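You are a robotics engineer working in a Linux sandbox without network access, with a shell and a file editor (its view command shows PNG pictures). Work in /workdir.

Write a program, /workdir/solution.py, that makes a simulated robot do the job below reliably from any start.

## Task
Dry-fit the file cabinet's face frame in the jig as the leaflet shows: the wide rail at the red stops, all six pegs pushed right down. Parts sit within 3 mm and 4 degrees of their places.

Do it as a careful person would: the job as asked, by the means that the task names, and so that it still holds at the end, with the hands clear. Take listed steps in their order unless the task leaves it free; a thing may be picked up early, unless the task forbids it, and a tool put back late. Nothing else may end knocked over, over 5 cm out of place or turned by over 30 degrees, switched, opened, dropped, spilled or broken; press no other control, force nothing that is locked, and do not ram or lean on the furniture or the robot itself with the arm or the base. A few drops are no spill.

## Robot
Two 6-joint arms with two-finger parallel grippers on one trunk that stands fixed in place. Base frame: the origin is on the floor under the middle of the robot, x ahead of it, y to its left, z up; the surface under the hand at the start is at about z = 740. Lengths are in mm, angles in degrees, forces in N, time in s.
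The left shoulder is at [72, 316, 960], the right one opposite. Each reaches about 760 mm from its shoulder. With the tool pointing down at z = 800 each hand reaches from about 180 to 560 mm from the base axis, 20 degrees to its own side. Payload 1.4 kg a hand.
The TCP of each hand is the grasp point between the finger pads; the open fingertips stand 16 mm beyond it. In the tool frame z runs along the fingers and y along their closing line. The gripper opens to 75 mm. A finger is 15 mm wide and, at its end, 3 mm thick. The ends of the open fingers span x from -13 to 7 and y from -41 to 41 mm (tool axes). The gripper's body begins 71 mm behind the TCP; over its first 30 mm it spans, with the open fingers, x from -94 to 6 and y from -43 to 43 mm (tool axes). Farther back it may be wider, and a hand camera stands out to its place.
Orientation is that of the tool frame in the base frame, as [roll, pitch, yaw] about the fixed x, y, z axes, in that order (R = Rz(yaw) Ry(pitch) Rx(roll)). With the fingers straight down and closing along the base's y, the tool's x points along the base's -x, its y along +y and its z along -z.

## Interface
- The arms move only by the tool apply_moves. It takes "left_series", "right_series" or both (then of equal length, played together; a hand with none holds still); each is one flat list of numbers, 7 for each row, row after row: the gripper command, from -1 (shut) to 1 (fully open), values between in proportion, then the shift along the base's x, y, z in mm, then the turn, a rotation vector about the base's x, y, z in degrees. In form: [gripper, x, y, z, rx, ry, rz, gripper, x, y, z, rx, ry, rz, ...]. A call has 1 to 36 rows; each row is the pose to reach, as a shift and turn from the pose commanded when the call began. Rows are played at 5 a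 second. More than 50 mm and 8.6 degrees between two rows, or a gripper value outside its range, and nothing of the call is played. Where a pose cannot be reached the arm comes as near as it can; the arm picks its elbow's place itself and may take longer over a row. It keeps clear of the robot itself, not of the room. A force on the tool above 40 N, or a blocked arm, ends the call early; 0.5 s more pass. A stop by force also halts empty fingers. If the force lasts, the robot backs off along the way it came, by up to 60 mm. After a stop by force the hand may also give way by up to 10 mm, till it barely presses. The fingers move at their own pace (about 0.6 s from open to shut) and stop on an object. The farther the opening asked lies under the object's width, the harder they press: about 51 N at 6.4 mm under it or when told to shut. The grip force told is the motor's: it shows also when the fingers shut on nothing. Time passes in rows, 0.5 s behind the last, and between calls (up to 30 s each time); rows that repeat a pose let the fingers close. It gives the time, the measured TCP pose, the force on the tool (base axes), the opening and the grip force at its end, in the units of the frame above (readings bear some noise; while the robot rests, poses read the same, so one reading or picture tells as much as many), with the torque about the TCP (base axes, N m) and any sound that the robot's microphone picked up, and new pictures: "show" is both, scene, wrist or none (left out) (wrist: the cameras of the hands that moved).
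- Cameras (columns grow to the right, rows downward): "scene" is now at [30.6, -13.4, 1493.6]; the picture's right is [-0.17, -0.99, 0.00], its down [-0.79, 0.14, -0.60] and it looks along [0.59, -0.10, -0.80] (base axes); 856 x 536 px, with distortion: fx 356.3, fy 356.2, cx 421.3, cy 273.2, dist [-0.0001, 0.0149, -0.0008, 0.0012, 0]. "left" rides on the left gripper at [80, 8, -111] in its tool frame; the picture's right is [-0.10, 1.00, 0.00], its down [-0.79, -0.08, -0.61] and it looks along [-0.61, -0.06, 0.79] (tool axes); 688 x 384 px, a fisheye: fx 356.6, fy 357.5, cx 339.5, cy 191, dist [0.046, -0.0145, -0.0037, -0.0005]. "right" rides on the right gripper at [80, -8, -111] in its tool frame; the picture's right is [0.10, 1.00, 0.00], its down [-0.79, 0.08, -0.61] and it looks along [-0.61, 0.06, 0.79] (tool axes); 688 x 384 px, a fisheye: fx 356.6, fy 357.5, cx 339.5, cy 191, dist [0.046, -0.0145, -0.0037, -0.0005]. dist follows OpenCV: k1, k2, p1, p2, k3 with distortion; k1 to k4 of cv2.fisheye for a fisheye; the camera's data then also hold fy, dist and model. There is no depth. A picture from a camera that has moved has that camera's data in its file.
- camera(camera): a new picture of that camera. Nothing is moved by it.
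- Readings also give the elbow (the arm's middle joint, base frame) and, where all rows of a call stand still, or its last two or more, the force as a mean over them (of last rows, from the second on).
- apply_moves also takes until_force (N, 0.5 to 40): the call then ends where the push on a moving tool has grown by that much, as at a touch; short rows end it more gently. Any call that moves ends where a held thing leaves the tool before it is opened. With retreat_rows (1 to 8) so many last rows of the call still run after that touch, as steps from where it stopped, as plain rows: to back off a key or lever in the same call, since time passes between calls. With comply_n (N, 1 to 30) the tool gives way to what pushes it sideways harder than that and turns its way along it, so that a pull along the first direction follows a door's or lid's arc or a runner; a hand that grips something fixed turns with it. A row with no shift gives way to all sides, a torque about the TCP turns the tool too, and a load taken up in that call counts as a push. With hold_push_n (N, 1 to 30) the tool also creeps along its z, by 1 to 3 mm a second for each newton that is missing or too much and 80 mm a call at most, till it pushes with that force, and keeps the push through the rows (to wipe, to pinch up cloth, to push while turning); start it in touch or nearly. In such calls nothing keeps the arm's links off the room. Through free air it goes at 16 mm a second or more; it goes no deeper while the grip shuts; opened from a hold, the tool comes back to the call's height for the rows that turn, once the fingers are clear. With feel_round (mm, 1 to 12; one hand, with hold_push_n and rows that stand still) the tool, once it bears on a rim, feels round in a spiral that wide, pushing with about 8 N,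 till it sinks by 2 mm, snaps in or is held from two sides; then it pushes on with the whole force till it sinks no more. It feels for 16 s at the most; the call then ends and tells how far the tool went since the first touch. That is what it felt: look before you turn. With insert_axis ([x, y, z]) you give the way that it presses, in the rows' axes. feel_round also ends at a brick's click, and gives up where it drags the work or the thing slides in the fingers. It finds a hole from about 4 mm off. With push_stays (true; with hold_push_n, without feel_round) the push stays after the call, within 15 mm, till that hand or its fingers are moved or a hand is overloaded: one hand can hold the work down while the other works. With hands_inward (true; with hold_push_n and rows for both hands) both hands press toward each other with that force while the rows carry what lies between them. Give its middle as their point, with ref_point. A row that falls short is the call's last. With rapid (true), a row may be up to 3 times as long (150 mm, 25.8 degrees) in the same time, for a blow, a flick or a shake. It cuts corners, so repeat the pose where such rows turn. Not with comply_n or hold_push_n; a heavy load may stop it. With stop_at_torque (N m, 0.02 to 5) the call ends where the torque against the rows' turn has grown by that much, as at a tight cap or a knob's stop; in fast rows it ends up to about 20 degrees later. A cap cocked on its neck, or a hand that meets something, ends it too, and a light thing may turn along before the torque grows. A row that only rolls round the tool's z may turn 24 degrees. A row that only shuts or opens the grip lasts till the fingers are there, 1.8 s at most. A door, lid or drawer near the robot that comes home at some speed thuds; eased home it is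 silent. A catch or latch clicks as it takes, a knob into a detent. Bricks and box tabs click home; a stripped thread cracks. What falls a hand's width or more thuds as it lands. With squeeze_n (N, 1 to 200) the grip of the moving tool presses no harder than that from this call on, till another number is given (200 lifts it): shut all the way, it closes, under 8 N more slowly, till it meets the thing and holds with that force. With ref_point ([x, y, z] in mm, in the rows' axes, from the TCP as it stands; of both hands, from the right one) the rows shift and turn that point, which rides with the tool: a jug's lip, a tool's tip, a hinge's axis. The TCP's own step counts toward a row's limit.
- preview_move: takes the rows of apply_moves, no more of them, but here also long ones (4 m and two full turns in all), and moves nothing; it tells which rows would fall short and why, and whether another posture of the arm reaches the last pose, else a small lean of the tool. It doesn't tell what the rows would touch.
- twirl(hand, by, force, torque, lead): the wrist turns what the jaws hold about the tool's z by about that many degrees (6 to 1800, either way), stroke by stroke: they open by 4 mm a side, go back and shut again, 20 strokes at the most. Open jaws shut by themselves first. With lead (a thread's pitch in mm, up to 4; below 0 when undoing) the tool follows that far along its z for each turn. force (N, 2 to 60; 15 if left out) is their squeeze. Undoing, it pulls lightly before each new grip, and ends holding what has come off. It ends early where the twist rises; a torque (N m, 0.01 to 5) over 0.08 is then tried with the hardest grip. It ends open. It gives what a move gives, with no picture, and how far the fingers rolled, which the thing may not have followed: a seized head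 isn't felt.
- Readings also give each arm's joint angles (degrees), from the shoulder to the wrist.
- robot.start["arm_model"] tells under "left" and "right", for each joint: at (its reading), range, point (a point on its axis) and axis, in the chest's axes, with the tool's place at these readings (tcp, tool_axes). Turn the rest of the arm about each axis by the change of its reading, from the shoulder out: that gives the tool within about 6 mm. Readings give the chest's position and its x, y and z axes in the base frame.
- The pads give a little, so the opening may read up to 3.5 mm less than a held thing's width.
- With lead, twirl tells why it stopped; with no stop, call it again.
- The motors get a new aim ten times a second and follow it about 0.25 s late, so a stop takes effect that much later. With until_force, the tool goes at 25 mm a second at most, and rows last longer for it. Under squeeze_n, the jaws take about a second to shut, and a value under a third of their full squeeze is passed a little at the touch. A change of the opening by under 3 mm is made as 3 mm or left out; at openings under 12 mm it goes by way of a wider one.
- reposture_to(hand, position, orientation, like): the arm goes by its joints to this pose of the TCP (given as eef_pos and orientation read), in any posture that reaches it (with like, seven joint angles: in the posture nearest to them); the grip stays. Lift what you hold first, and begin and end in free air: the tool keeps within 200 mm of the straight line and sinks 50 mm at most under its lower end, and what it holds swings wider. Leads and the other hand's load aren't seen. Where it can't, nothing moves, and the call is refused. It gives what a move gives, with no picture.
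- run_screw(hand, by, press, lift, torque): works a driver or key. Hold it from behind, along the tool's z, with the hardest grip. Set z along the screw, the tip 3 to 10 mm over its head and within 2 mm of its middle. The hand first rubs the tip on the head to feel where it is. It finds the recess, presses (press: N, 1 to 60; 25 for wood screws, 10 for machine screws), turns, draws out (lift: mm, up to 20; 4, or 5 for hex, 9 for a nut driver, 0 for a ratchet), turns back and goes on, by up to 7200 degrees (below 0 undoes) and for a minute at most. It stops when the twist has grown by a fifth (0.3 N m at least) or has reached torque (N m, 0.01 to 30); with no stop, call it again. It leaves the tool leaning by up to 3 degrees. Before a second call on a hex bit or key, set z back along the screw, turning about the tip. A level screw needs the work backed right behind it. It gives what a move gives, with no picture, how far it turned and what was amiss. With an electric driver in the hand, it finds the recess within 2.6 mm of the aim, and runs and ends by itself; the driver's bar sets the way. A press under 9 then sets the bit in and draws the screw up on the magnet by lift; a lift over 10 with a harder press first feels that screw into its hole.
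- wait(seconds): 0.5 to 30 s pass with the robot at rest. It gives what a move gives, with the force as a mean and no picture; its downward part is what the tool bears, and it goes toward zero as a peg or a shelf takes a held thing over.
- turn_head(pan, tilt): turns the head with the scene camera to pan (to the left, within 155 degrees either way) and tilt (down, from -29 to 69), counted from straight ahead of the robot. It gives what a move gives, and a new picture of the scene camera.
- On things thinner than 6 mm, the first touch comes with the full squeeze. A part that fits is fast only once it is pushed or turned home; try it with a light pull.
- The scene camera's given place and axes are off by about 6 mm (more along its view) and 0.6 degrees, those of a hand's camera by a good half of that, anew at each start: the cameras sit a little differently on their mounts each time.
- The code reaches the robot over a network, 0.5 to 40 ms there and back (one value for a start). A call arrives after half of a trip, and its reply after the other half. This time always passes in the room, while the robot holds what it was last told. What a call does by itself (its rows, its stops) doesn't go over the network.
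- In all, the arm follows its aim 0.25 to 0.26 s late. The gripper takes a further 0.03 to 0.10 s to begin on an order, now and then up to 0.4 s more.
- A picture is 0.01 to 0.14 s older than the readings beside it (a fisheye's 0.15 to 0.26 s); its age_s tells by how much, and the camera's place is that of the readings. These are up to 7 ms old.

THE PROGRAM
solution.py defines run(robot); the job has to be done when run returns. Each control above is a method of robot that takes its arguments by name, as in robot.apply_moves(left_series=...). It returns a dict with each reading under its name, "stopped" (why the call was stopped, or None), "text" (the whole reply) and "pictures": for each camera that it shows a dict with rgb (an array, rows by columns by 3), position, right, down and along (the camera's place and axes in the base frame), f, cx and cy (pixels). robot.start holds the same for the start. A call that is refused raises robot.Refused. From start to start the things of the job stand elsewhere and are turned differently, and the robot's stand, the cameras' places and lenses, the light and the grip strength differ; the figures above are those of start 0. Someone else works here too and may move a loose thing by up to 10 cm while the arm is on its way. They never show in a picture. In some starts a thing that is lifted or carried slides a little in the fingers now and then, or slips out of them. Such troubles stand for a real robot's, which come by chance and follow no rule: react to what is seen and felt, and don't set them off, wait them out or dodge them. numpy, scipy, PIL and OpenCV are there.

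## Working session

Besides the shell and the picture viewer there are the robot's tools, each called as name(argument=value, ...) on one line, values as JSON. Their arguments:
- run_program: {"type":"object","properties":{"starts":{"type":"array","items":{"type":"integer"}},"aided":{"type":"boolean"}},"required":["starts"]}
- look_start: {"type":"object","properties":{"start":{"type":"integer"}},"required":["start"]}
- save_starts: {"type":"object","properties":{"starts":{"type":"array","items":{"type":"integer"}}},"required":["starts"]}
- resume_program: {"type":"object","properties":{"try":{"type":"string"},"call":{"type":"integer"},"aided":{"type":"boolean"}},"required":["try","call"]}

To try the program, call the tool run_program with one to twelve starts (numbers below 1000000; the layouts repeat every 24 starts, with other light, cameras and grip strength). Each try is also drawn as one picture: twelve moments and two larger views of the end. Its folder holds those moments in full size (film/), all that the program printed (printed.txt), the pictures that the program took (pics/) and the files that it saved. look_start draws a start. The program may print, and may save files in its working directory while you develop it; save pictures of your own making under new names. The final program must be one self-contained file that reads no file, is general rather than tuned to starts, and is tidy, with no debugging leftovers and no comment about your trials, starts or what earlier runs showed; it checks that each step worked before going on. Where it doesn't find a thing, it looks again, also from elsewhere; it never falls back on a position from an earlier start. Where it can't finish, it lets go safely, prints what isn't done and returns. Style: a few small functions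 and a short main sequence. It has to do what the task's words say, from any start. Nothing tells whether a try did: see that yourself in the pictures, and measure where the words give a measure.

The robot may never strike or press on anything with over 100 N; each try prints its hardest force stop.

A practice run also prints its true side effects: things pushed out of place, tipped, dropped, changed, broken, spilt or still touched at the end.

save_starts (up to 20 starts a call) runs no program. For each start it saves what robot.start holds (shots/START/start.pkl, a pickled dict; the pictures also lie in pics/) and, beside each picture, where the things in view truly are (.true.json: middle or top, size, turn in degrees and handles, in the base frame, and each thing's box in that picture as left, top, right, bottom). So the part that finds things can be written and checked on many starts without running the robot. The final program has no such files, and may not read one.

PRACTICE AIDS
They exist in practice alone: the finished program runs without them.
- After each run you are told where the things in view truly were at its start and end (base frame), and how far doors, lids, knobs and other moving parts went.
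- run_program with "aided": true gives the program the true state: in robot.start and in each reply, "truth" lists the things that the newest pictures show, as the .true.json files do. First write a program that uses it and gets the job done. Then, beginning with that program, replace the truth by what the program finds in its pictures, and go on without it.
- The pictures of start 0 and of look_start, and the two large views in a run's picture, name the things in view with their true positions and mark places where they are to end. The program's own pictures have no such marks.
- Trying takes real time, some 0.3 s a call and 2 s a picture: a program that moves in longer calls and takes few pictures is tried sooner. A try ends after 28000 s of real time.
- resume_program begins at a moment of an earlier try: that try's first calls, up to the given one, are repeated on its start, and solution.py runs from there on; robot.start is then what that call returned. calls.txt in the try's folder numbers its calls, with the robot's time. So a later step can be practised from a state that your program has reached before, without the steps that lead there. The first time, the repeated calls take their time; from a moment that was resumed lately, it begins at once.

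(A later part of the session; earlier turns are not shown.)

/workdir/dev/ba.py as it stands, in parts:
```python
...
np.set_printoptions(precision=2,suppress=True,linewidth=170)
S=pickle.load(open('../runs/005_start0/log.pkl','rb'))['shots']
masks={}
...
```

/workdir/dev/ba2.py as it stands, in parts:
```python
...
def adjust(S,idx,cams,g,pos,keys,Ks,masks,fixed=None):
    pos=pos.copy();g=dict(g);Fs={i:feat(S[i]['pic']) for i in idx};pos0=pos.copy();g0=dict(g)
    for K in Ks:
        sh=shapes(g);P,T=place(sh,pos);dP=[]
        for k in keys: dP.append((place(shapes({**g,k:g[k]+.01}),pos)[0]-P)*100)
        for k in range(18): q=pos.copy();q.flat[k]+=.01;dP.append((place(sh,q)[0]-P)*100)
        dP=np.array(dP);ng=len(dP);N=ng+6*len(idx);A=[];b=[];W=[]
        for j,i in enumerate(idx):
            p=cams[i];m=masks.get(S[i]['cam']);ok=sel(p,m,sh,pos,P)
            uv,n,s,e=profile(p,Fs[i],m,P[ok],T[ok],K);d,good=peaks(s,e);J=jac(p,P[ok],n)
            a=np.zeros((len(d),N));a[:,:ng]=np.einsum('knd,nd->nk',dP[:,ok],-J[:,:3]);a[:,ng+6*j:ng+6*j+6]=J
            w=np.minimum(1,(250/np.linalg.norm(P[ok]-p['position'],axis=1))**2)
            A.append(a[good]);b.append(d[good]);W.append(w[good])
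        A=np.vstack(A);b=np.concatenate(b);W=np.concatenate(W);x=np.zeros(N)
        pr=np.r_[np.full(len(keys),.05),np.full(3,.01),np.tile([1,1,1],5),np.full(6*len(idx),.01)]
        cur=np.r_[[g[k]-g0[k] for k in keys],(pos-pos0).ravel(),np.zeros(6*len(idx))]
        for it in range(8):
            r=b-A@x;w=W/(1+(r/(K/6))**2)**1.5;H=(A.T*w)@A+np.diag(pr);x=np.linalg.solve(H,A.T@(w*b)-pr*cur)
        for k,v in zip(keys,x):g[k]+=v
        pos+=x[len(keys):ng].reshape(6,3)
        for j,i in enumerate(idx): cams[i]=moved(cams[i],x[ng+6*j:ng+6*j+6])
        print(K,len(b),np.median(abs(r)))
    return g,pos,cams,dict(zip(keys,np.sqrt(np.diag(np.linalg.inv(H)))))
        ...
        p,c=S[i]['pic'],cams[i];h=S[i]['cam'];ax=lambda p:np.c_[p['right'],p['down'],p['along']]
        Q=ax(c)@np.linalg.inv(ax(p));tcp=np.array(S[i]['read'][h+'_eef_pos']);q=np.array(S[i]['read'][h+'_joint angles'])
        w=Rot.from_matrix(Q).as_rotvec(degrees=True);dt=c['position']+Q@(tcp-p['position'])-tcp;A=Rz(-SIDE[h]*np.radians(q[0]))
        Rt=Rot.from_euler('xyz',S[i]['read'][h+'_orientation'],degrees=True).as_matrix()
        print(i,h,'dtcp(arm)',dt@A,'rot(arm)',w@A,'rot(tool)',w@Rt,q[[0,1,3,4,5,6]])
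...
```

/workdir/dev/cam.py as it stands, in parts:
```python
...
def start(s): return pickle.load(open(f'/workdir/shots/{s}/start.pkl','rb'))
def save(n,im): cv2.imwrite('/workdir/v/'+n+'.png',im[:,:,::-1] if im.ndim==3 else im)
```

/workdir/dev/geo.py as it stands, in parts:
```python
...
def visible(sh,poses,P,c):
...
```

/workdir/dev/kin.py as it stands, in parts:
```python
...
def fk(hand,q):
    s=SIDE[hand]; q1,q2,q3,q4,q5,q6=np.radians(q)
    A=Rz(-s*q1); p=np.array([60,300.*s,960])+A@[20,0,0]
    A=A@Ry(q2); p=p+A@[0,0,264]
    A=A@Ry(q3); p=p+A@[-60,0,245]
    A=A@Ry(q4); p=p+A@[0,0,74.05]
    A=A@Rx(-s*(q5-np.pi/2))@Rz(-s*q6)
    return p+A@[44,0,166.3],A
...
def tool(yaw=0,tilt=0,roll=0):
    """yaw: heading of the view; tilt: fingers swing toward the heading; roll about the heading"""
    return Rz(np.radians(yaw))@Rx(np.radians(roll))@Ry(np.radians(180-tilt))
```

```bash
mkdir -p /workdir/src; cd /workdir/src; cat > a_geom.py <<'E'
"""Dry-fit the face frame in its jig: two stiles, the wide rail, two narrow rails, six pegs.

The known shapes are fitted to the edges in the pictures. That places the parts, and it tells
where each hand truly is, which the soft joints do not. Lengths in mm, angles in degrees.
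"""
import itertools

import cv2
import numpy as np
from scipy.ndimage import gaussian_filter1d
from scipy.spatial.transform import Rotation

TABLE = 740.0
SIDE = {"left": 1, "right": -1}
UP = np.array([0.0, 0.0, 1.0])
inv, norm = np.linalg.inv, np.linalg.norm


class Trouble(Exception):
    """A step did not go as expected."""


# ---------------------------------------------------------------- poses and kinematics

def pose(x=0.0, y=0.0, z=0.0, yaw=0.0, pitch=0.0, roll=0.0):
    """4 x 4 pose(s); the arguments broadcast."""
    x, y, z, *angles = np.broadcast_arrays(x, y, z, roll, pitch, yaw)
    turn = Rotation.from_euler("xyz", np.stack(angles, -1).reshape(-1, 3), degrees=True)
    out = np.zeros(x.shape + (4, 4))
    out[..., :3, :3] = turn.as_matrix().reshape(x.shape + (3, 3))
    out[..., :, 3] = np.stack([x, y, z, np.ones(x.shape)], -1)
    return out


def apply(frame, points):
    """Points (n, 3) of a frame, or of a stack of frames, in the outer axes."""
    return np.asarray(points, float) @ np.swapaxes(frame[..., :3, :3], -1, -2) + frame[..., None, :3, 3]


def twist(start, end):
    """Shift and rotation vector that lead from one pose to another."""
    turn = Rotation.from_matrix(end[..., :3, :3] @ np.swapaxes(start[..., :3, :3], -1, -2))
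    return np.concatenate([end[..., :3, 3] - start[..., :3, 3], turn.as_rotvec(degrees=True)], -1)


def twisted(frame, change, pivot=None):
    """A pose shifted, and turned about the pivot (its own origin if none is given)."""
    pivot = frame[:3, 3] if pivot is None else pivot
    move = np.eye(4)
    move[:3, :3] = Rotation.from_rotvec(change[3:], degrees=True).as_matrix()
    move[:3, 3] = pivot + change[:3] - move[:3, :3] @ pivot
    return move @ frame


def yaw_of(frame):
    return np.degrees(np.arctan2(frame[..., 1, 0], frame[..., 0, 0]))


def tool_pose(x=0.0, y=0.0, z=0.0, heading=0.0, tilt=0.0):
    """Fingers down and swung by tilt toward the heading, which is where the hand's camera looks."""
    return pose(x, y, z, heading, 180.0 - np.asarray(tilt))


def link_frames(side, q):
    """The frames of the six joints (each turns about its z) and of the TCP."""
    steps = [pose(60, 300 * side, 960) @ pose(roll=90 + 90 * side), pose(20, roll=-90 - 180 * (side > 0)),
             pose(0, -264), pose(-60, -245), pose(0, -74.05) @ pose(pitch=-90 * side, roll=90 - 90 * side)]
    raise NotImplementedError


def joint_angles(side, tool):
    """Joint angles (..., 6) of an arm for tool poses, and the stretch from shoulder to wrist."""
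    wrist = apply(tool, [[-44, 0, -166.3]])[..., 0, :] - [60, 300 * side, 960]
    bearing = np.arctan2(wrist[..., 1], wrist[..., 0])
    cos, sin = np.cos(bearing)[..., None], np.sin(bearing)[..., None]
    out = cos * tool[..., 0, :3] + sin * tool[..., 1, :3]
    across = cos * tool[..., 1, :3] - sin * tool[..., 0, :3]
    pitch = np.arctan2(out[..., 2], tool[..., 2, 2]) % (2 * np.pi)
    r = np.hypot(wrist[..., 0], wrist[..., 1]) - 20 - 74.05 * np.sin(pitch)
    z = wrist[..., 2] - 74.05 * np.cos(pitch)
    upper, fore, stretch = 264, np.hypot(245, 60), np.hypot(r, z)
    bend = np.arccos(np.clip((stretch ** 2 - upper ** 2 - fore ** 2) / (2 * upper * fore), -1, 1))
    shoulder = np.arctan2(r, z) - np.arctan2(fore * np.sin(bend), upper + fore * np.cos(bend))
    elbow = bend + np.arctan2(60, 245)
    q = [-side * bearing, shoulder, elbow, pitch - shoulder - elbow,
         np.pi / 2 + side * np.arcsin(np.clip(across[..., 2], -1, 1)),
         -side * np.arctan2(across[..., 0], across[..., 1])]
    return np.degrees(np.stack(q, -1)), stretch


def joint_frames(side, q):
    """The frame behind each of the six joints, and that of the TCP."""
    links = [pose(60, 300 * side, 960, yaw=-side * q[0]), pose(20, pitch=q[1]), pose(z=264, pitch=q[2]),
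             pose(-60, 0, 245, pitch=q[3]), pose(z=74.05, roll=side * (90 - q[4])), pose(yaw=-side * q[5]),
             pose(44, 0, 166.3)]
    return list(itertools.accumulate(links, np.matmul))


def jacobian(side, q):
    """The twist of the tool for one degree of each joint."""
    *frames, tool = joint_frames(side, q)
    signs, columns = (-side, 1, 1, 1, -side, -side), (2, 1, 1, 1, 0, 2)
    axes = [sign * frame[:3, k] for frame, sign, k in zip(frames, signs, columns)]
    return np.array([[*np.radians(np.cross(axis, tool[:3, 3] - frame[:3, 3])), *axis]
                     for axis, frame in zip(axes, frames)]).T
E
python3 - <<'E'
import re
s=open('a_geom.py').read()
s=re.sub(r'def link_frames.*?NotImplementedError\n\n\n','',s,flags=re.S)
open('a_geom.py','w').write(s)
E
cat > b_shapes.py <<'E'


# ---------------------------------------------------------------- shapes

BOARD, STOP, THICK = 12.5, 7.0, 19.0
LAP = THICK / 2
PEG_RADIUS, PEG_LENGTH = 6.0, 40.0
STILE_X = 181.0
STILE_STEPS = (-245, -233.6, -182.4, 81.2, 120.4, 194.5, 233.7, 245)
RAIL_Y = (208.0, -100.8, -214.1)


def line(start, end, spacing=6.0):
    """Samples of a straight edge: rows of point and step along it."""
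    start, end = np.array(start, float), np.array(end, float)
    count = max(2, round(norm(end - start) / spacing))
    share = (np.arange(count) + 1.0) / (count + 1)
    return np.c_[start + share[:, None] * (end - start), np.tile((end - start) / count, (count, 1))]


def ring(x, y, z, radius, start=0.0, span=360.0, count=14):
    """Samples of a level circle or arc."""
    angle = np.radians(start + span * (np.arange(count) + 0.5) / count)
    cos, sin, step = np.cos(angle), np.sin(angle), radius * np.radians(span) / count
    return np.c_[x + radius * cos, y + radius * sin, np.full(count, z), -step * sin, step * cos, 0 * cos]


def outline(x0, x1, y0, y1, z, spacing=6.0):
    corners = [(x0, y0, z), (x1, y0, z), (x1, y1, z), (x0, y1, z)]
    return [line(corners[k - 1], corners[k], spacing) for k in range(4)]


class Body:
    """A rigid thing: boxes (x0, x1, y0, y1, z0, z1) that it fills and samples of its edges."""

    def __init__(self, name, boxes, edges, at=None):
        self.name, self.pose = name, at
        self.low, self.high = np.array(boxes, float)[:, 0::2], np.array(boxes, float)[:, 1::2]
        self.samples = np.vstack(edges)
        self.width = 2 * self.high[0, 1]

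    def edges(self, eye):
        return self.samples

    def hides(self, eye, points):
        """Which of the points are hidden from the eye by this body."""
        back = inv(self.pose)
        eye = apply(back, [eye])[0]
        way = apply(back, points) - eye + 1e-9
        first, second = (self.low[:, None] + 0.2 - eye) / way, (self.high[:, None] - 0.2 - eye) / way
        enter, leave = np.minimum(first, second).max(2), np.maximum(first, second).min(2)
        return ((enter < leave) & (enter < 1) & (leave > 0)).any(0)

    def distance(self, points):
        """How far the points (..., 3) are from this body; negative inside."""
        local = (points - self.pose[:3, 3]) @ self.pose[:3, :3]
        gaps = np.abs(local[..., None, :] - (self.low + self.high) / 2) - (self.high - self.low) / 2
        return (norm(np.maximum(gaps, 0), axis=-1) + np.minimum(gaps.max(-1), 0)).min(-1)


class Peg(Body):
    """A peg; its origin is its middle, its z its axis."""

    def __init__(self, at):
        half, side = PEG_LENGTH / 2, 0.7 * PEG_RADIUS
        super().__init__("peg", [(-side, side, -side, side, -half, half)], [np.zeros((0, 6))], at)
        self.width = 2 * PEG_RADIUS

    def edges(self, eye):
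        x, y, z = apply(inv(self.pose), [eye])[0]
        half, bearing = PEG_LENGTH / 2, np.degrees(np.arctan2(y, x))
        edges = []
        for sign in (1, -1):
            flank = np.radians(bearing) + sign * np.arccos(min(1, PEG_RADIUS / np.hypot(x, y)))
            u, v = PEG_RADIUS * np.cos(flank), PEG_RADIUS * np.sin(flank)
            edges.append(line((u, v, 1 - half), (u, v, half - 1), 2.0))
            faces_eye = sign * z > half
            edges.append(ring(0, 0, sign * (half - 0.5), PEG_RADIUS - 0.4, bearing - 70 + 180 * faces_eye, 140, 9))
        return np.vstack(edges)

    def distance(self, points):
        local = (points - self.pose[:3, 3]) @ self.pose[:3, :3]
        return np.maximum(np.hypot(local[..., 0], local[..., 1]) - PEG_RADIUS, np.abs(local[..., 2]) - PEG_LENGTH / 2)


def make_jig():
    """Origin on the board's top; the red stops are toward +y."""
    boxes = [(-221.3, 221.3, -271.5, 271.5, -BOARD, 0)]
    for sign in (1, -1):
        for x0, x1, spans in ((146, 161, ((123, 166.2), (-178.4, -135.2))), (201, 216, ((123, 166.2), (-178.4, -135.2))),
                              (151.4, 211, ((245.9, 267), (-267, -245.9)))):
            boxes += [(*sorted((sign * x0, sign * x1)), *span, 0, STOP) for span in spans]
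    edges = [edge for k, box in enumerate(boxes) for z in box[4:] for edge in outline(*box[:4], z, 5 if k else 10)]
    edges += [ring(x, y, 0, 3.5, count=8) for x in (100, -100) for y in (255.3, -255.3)]
    return Body("jig", boxes, edges)


def make_stile():
    """Origin under its middle; the wide notch is toward -x."""
    boxes, edges = [(-245, 245, -19, 19, 0, LAP)], outline(-245, 245, -19, 19, 0)
    for k, (x0, x1) in enumerate(itertools.pairwise(STILE_STEPS)):
        edges += outline(x0, x1, -19, 19, LAP if k % 2 else THICK)
        boxes += [] if k % 2 else [(x0, x1, -19, 19, 0, THICK)]
    return Body("stile", boxes, edges + [ring(-y, 0, LAP, 6.2) for y in RAIL_Y])


def make_rail(name, width):
    """Origin under its middle; its laps face down."""
    half, shoulder = width / 2, 161.4
    edges = outline(-200, 200, -half, half, THICK) + outline(-shoulder, shoulder, -half, half, 0)
    for sign in (1, -1):
        edges += outline(sign * shoulder, sign * 200, -half, half, LAP) + [ring(sign * STILE_X, 0, THICK, 6.15)]
    return Body(name, [(-200, 200, -half, half, LAP, THICK), (-shoulder, shoulder, -half, half, 0, THICK)], edges)


def make_bars():
    return [make_stile(), make_stile(), make_rail("wide rail", 50), make_rail("narrow rail", 38), make_rail("narrow rail", 38)]
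E
cat > c_fit.py <<'E'


# ---------------------------------------------------------------- fitting shapes to pictures

class View:
    """A picture with its lens and its pose (x to the right, y down, z along the view)."""

    def __init__(self, picture):
        self.rgb, self.fisheye = picture["rgb"], picture["model"] == "fisheye"
        self.tone = np.sqrt(self.rgb.astype(np.float32) + 8)
        self.focal, self.centre = np.array([picture["f"], picture["fy"]]), np.array([picture["cx"], picture["cy"]])
        self.lens = np.array(picture["dist"], float)
        self.pose = np.eye(4)
        self.pose[:3, :3] = Rotation.from_matrix(np.c_[picture["right"], picture["down"], picture["along"]]).as_matrix()
        self.pose[:3, 3] = picture["position"]
        self.clear = np.ones(self.rgb.shape[:2], np.float32)

    def project(self, points):
        """Pixels of points (..., 3); those behind the camera land far outside."""
        x, y, z = np.moveaxis((points - self.pose[:3, 3]) @ self.pose[:3, :3], -1, 0)
        k = self.lens
        if self.fisheye:
            off = np.hypot(x, y) + 1e-9
            angle = np.minimum(np.arctan2(off, z), 1.3)
            scale = angle * np.polyval([*k[3::-1], 1], angle ** 2) / off
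            return np.stack([x * scale, y * scale], -1) * self.focal + self.centre
        x, y = x / np.maximum(z, 1), y / np.maximum(z, 1)
        r2 = np.minimum(x * x + y * y, 9)
        scale = np.polyval([k[4], k[1], k[0], 1], r2) + 2 * (k[2] * y + k[3] * x)
        return np.stack([x * scale + k[3] * r2, y * scale + k[2] * r2], -1) * self.focal + self.centre

    def sees(self, points, bodies):
        """Which of the points (n, 3) show in the picture."""
        shown = sample(self.clear, self.project(points)[None])[0] > 0.99
        for body in bodies:
            shown[shown] = ~body.hides(self.pose[:3, 3], points[shown])
        return shown


def sample(image, pixels, how=cv2.INTER_LINEAR):
    """An image's values at pixels (rows, columns, 2); zero outside."""
    return cv2.remap(image, pixels.astype(np.float32), None, how)


class Slack:
    """Things that may lie off together: by basis @ x (a twist about the pivot), x unit normal."""

    def __init__(self, things, basis, pivot=None):
        self.things, self.basis = things, np.array(basis, float)
        self.pivot = things[0].pose[:3, 3].copy() if pivot is None else pivot
        self.x, self.spread = np.zeros(self.basis.shape[1]), np.eye(self.basis.shape[1])

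    def step(self, dx):
        self.x = self.x + dx
        for thing in self.things:
            thing.pose = twisted(thing.pose, self.basis @ dx, self.pivot)


def own_slack(thing, sigmas, frame=None):
    """Slack of one thing along and about its own axes, or those of a frame."""
    frame = thing.pose if frame is None else frame
    basis = np.kron(np.eye(2), frame[:3, :3]) * sigmas
    return Slack([thing], basis[:, np.nonzero(sigmas)[0]], frame[:3, 3].copy())


def edge_profiles(view, bodies, slacks, reach):
    """For each visible edge sample: the contrast across it up to reach pixels to each side, the
    pixels it moves by for each unknown, its weight, and the number of its body."""
    eye = view.pose[:3, 3]
    local = [body.edges(eye) for body in bodies]
    owner = np.repeat(np.arange(len(bodies)), [len(edges) for edges in local])
    points = np.vstack([apply(body.pose, edges[:, :3]) for body, edges in zip(bodies, local)])
    steps = np.vstack([edges[:, 3:] @ body.pose[:3, :3].T for body, edges in zip(bodies, local)])
    shown = view.sees(points, bodies)
    if not shown.any():
        return np.zeros((0, 4 * reach + 1)), np.zeros((0, sum(len(s.x) for s in slacks))), np.zeros(0), owner[shown]
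    points, steps, owner = points[shown], steps[shown], owner[shown]
    pixels = view.project(points)
    rates = (view.project(points[:, None] + 0.01 * np.eye(3)) - pixels[:, None]) * 100
    along = np.einsum("nk,nkp->np", steps, rates)
    length = norm(along, axis=1) + 1e-9
    along /= length[:, None]
    across = along[:, ::-1] * [-1, 1]
    track = pixels[:, None] + across[:, None] * np.arange(-reach - 2, reach + 2.1, 0.5)[:, None]
    tone = sum(sample(view.tone, track + k * along[:, None], cv2.INTER_CUBIC) for k in (-1.3, 0, 1.3)) / 3
    contrast = 2 * norm(gaussian_filter1d(tone, 1.3, 1, order=1), axis=2)
    usable = sample(view.clear, track) > 0.99
    contrast = contrast[:, 4:-4] * (usable[:, :-8] & usable[:, 8:])
    rate, columns = np.einsum("np,nkp->nk", across, rates), [np.zeros((len(points), 0))]
    for slack in slacks:
        sign = np.array([body in slack.things for body in bodies])[owner] - float(view in slack.things)
        columns.append(sign[:, None] * np.c_[rate, np.radians(np.cross(points - slack.pivot, rate))] @ slack.basis)
    return contrast, np.hstack(columns), np.minimum(1, length / 5), owner


def all_profiles(views, bodies, slacks, reach):
    return [np.concatenate(part) for part in zip(*(edge_profiles(view, bodies, slacks, reach) for view in views))]


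def nearest_edges(contrast, reach):
    """The offset in pixels of the best edge in each profile, and whether there is one."""
    offsets = np.arange(-reach, reach + 0.1, 0.5)
    peak = (contrast[:, 1:-1] >= contrast[:, :-2]) & (contrast[:, 1:-1] > contrast[:, 2:])
    best = (np.sqrt(contrast) * np.exp(-(offsets / reach) ** 2))[:, 1:-1] * peak
    k = best.argmax(1) + 1
    a, b, c = (contrast[np.arange(len(k)), k + d] for d in (-1, 0, 1))
    return offsets[k] + 0.25 * (a - c) / np.minimum(a - 2 * b + c, -1e-6), (b > 0.18) & peak.any(1)


def take_step(slacks, dx):
    for slack, part in zip(slacks, np.split(dx, np.cumsum([len(s.x) for s in slacks])[:-1])):
        slack.step(part)


def search(views, bodies, slacks, scale=1.0):
    """Coarse alignment: a cross-entropy search for the step that puts most samples on edges."""
    rng, reach = np.random.default_rng(0), 70
    contrast, rates, weight, _ = all_profiles(views, bodies, slacks, reach)
    x = np.concatenate([slack.x for slack in slacks])
    mean, spread = np.zeros(len(x)), np.eye(len(x)) * scale ** 2
    strength, rows = np.tanh(np.maximum(contrast - 0.1, 0) / 0.4), np.arange(len(weight))
    for _ in range(12):
        blur = np.clip(0.4 * np.sqrt(np.einsum("nk,kl,nl->n", rates, spread, rates).sum() / (len(rows) + 1)), 0.8, 5)
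        ridge = gaussian_filter1d(strength, 2 * blur, 1) - gaussian_filter1d(strength, 6 * blur, 1)
        tries = rng.multivariate_normal(mean, spread, 1000)
        index = np.clip(2 * (tries @ rates.T + reach) + 0.5, 0, 4 * reach).astype(int)
        score = ridge[rows, index] @ weight * blur - 0.25 * ((tries + x) ** 2).sum(1)
        best = tries[np.argsort(-score)[:40]]
        mean, spread = best.mean(0), 1.2 * np.atleast_2d(np.cov(best.T)) + 0.05 * spread
    take_step(slacks, mean)


def fit(views, bodies, slacks, coarse=1):
    """Move what has slack till the edges agree; returns the share of each body's edges that do."""
    for k in range(coarse):
        search(views, bodies, slacks, 1 / (1 + k))
    for reach in (5, 4, 3, 3):
        contrast, rates, weight, _ = all_profiles(views, bodies, slacks, reach)
        offset, found = nearest_edges(contrast, reach)
        x = np.concatenate([slack.x for slack in slacks])
        dx = np.zeros(len(x))
        for _ in range(6):
            trust = weight * found / (1 + ((offset - rates @ dx) * 5 / reach) ** 2) ** 2
            spread = inv((rates.T * trust) @ rates + np.eye(len(x)))
            dx = spread @ (rates.T @ (trust * offset) - x)
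        take_step(slacks, dx)
    ends = np.cumsum([len(slack.x) for slack in slacks])
    for slack, end in zip(slacks, ends):
        slack.spread = spread[end - len(slack.x):end, end - len(slack.x):end]
    return agreement(views, bodies)


def agreement(views, bodies):
    """For each body: the share of its visible edges that the pictures show, and how much is visible."""
    contrast, _, weight, owner = all_profiles(views, bodies, [], 3)
    offset, found = nearest_edges(contrast, 3)
    seen = np.bincount(owner, weight, len(bodies))
    hits = np.bincount(owner, weight * found * (np.abs(offset) < 1), len(bodies))
    return {body: (hit / max(total, 1), total) for body, hit, total in zip(bodies, hits, seen)}
E
cd ../dev; cat > lib.py <<'E'
import glob,pickle,sys,time,os
for f in sorted(glob.glob('/workdir/src/[a-z]_*.py')): exec(compile(open(f).read(),f,'exec'))
np.set_printoptions(precision=2,suppress=True,linewidth=170)
def save(n,im): cv2.imwrite('/workdir/v/'+n+'.png',im[:,:,::-1] if im.ndim==3 else im)
def overlay(view,bodies,sc=1.,shade=True):
    im=view.rgb.copy()
    if shade: im=(im*(1,1,1)+(1-view.clear[...,None])*(0,0,50)).clip(0,255).astype(np.uint8)
    im=cv2.resize(im,None,fx=sc,fy=sc,interpolation=cv2.INTER_CUBIC)
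    for b in bodies:
        P=apply(b.pose,b.edges(view.pose[:3,3])[:,:3]);P=P[view.sees(P,bodies)]
        for u in view.project(P): cv2.circle(im,tuple(np.int32(((u+.5)*sc-.5)*16)),10,(0,255,0),-1,cv2.LINE_AA,4)
    return im
def grid(ims,cols,size=None):
    size=size or ims[0].shape[1::-1];ims=[i if i.shape[1::-1]==tuple(size) else cv2.resize(i,size,interpolation=cv2.INTER_AREA) for i in ims]
    while len(ims)%cols: ims.append(ims[0]*0)
    return np.vstack([np.hstack(ims[i:i+cols]) for i in range(0,len(ims),cols)])
def shots(run): return pickle.load(open(run+'/log.pkl','rb'))['shots']
def read_pose(r,h): return pose(*r[h+'_eef_pos'],*r[h+'_orientation'][::-1])
E
python3 - <<'E'
from lib import *
import kin
for h,s in SIDE.items():
    q=np.array([-30,50,60,20,120,-80.]);T=joint_frames(s,q)[-1];print(T[:3,3]-kin.fk(h,q)[0],joint_angles(s,T))
    print(np.abs(jacobian(s,q)-np.array([twist(T,joint_frames(s,q+.01*e)[-1])*100 for e in np.eye(6)]).T).max())
# finger silhouettes: mean over starts in pictures over the board
ims=[]
for h,i in (('left',4),('left',5),('right',7)):
    A=[shots(r)[i]['pic'] for r in sorted(glob.glob('../runs/009*')) if os.path.exists(r+'/log.pkl')]
    M=np.median([a['rgb'] for a in A],0).astype(np.uint8)
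    v=View(A[0]);S=shots('../runs/009_start0')[i];v.pose=inv(read_pose(S['read'],h))@v.pose;w=S['read'][h+'_gripper_width']/2
    im=cv2.resize((255*(M/255)**.7).astype(np.uint8),None,fx=3,fy=3,interpolation=cv2.INTER_CUBIC)
    for s in (1,-1):
        for P in ([(6,0,16),(6,0,-20)],[(6,3,16),(6,5,0),(6,10,-20),(6,28,-62)],[(6,0,16),(-6,0,16),(-55,0,-40),(-94,0,-62)]):
            P=np.array(P,float);P[:,1]=(P[:,1]+w)*s
            cv2.polylines(im,[np.int32((v.project(P)+.5)*3)],0,(0,255,0),1)
    ims.append(im[360:1000,300:1800])
save('s',np.vstack(ims))
E
```

```text
[-0.  0.  0.] (array([-30.,  50.,  60.,  20., 120., -80.]), np.float64(474.8017320860265))
0.000789474192073647
[-0.  0.  0.] (array([-30.,  50.,  60.,  20., 120., -80.]), np.float64(474.8017320860265))
0.000789474192073647
```

View /workdir/v/s.png

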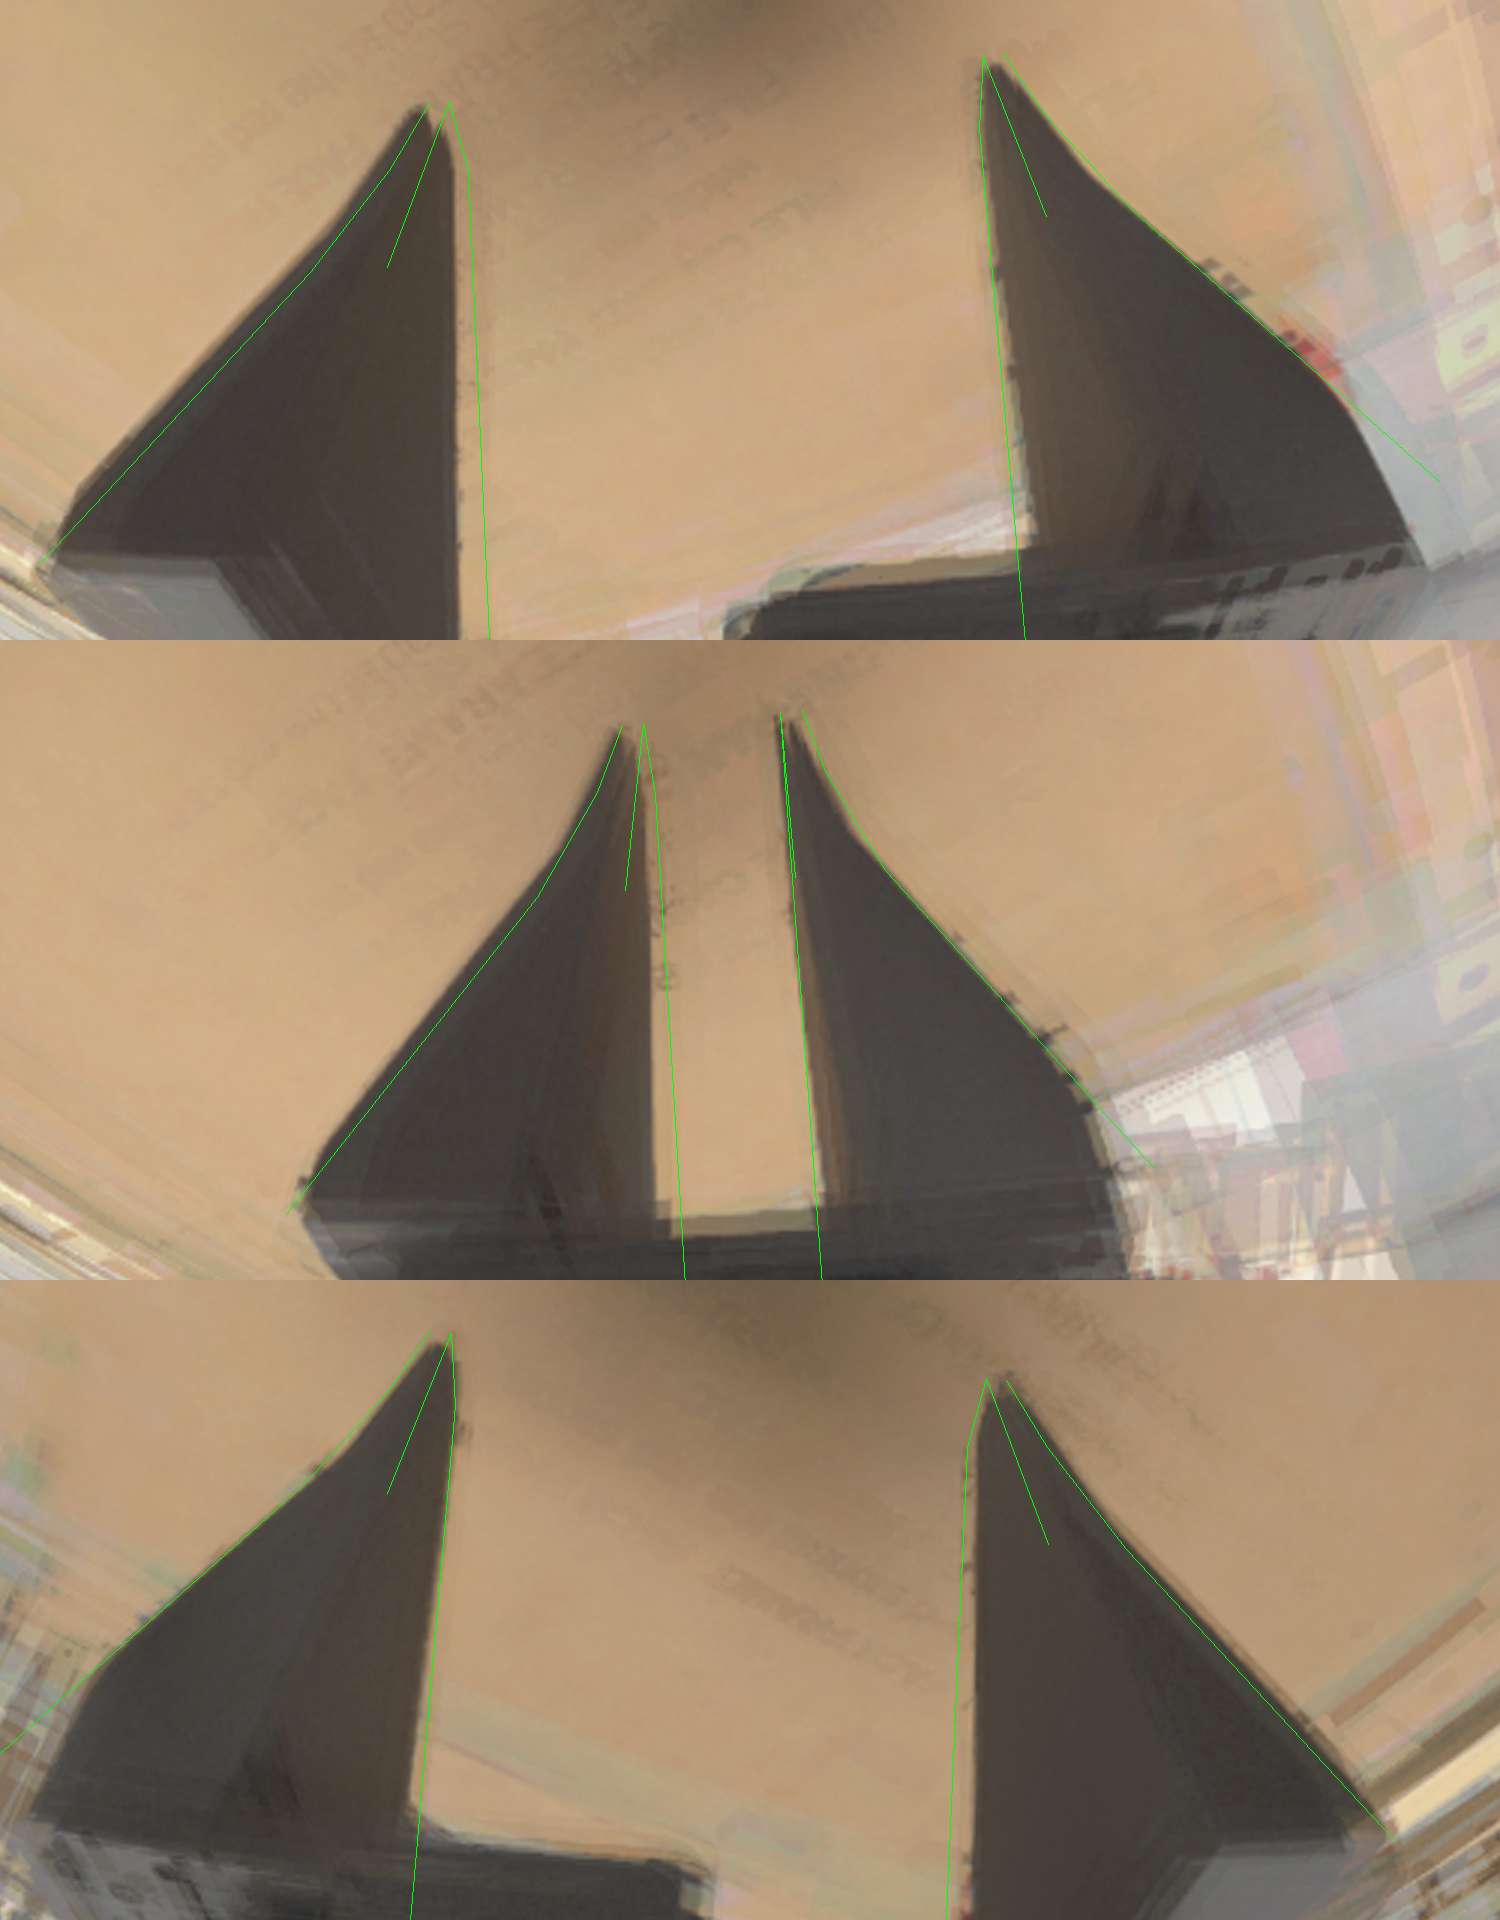

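```bash
cd /workdir; ls; ls src dev runs; wc -l src/*.py dev/*.py
```

```text
dev
pics
runs
shots
solution.py
src
start0
v
dev:
__pycache__
ba.pkl
ba.py
ba2.py
cam.py
cams0.pkl
exp.py
geo.py
kin.py
lib.py
mont.py
sheet.py

runs:
002_start1
004_start0
005_start0
006_start0
007_start0
008_start0
009_start0
009_start1
009_start10
009_start11
009_start2
009_start3
009_start4
009_start5
009_start6
009_start7
009_start8
009_start9

src:
a_geom.py
b_shapes.py
c_fit.py
   98 src/a_geom.py
  117 src/b_shapes.py
  159 src/c_fit.py
   52 dev/ba.py
   41 dev/ba2.py
   21 dev/cam.py
   27 dev/exp.py
   67 dev/geo.py
   41 dev/kin.py
   18 dev/lib.py
   19 dev/mont.py
   11 dev/sheet.py
  671 total
```

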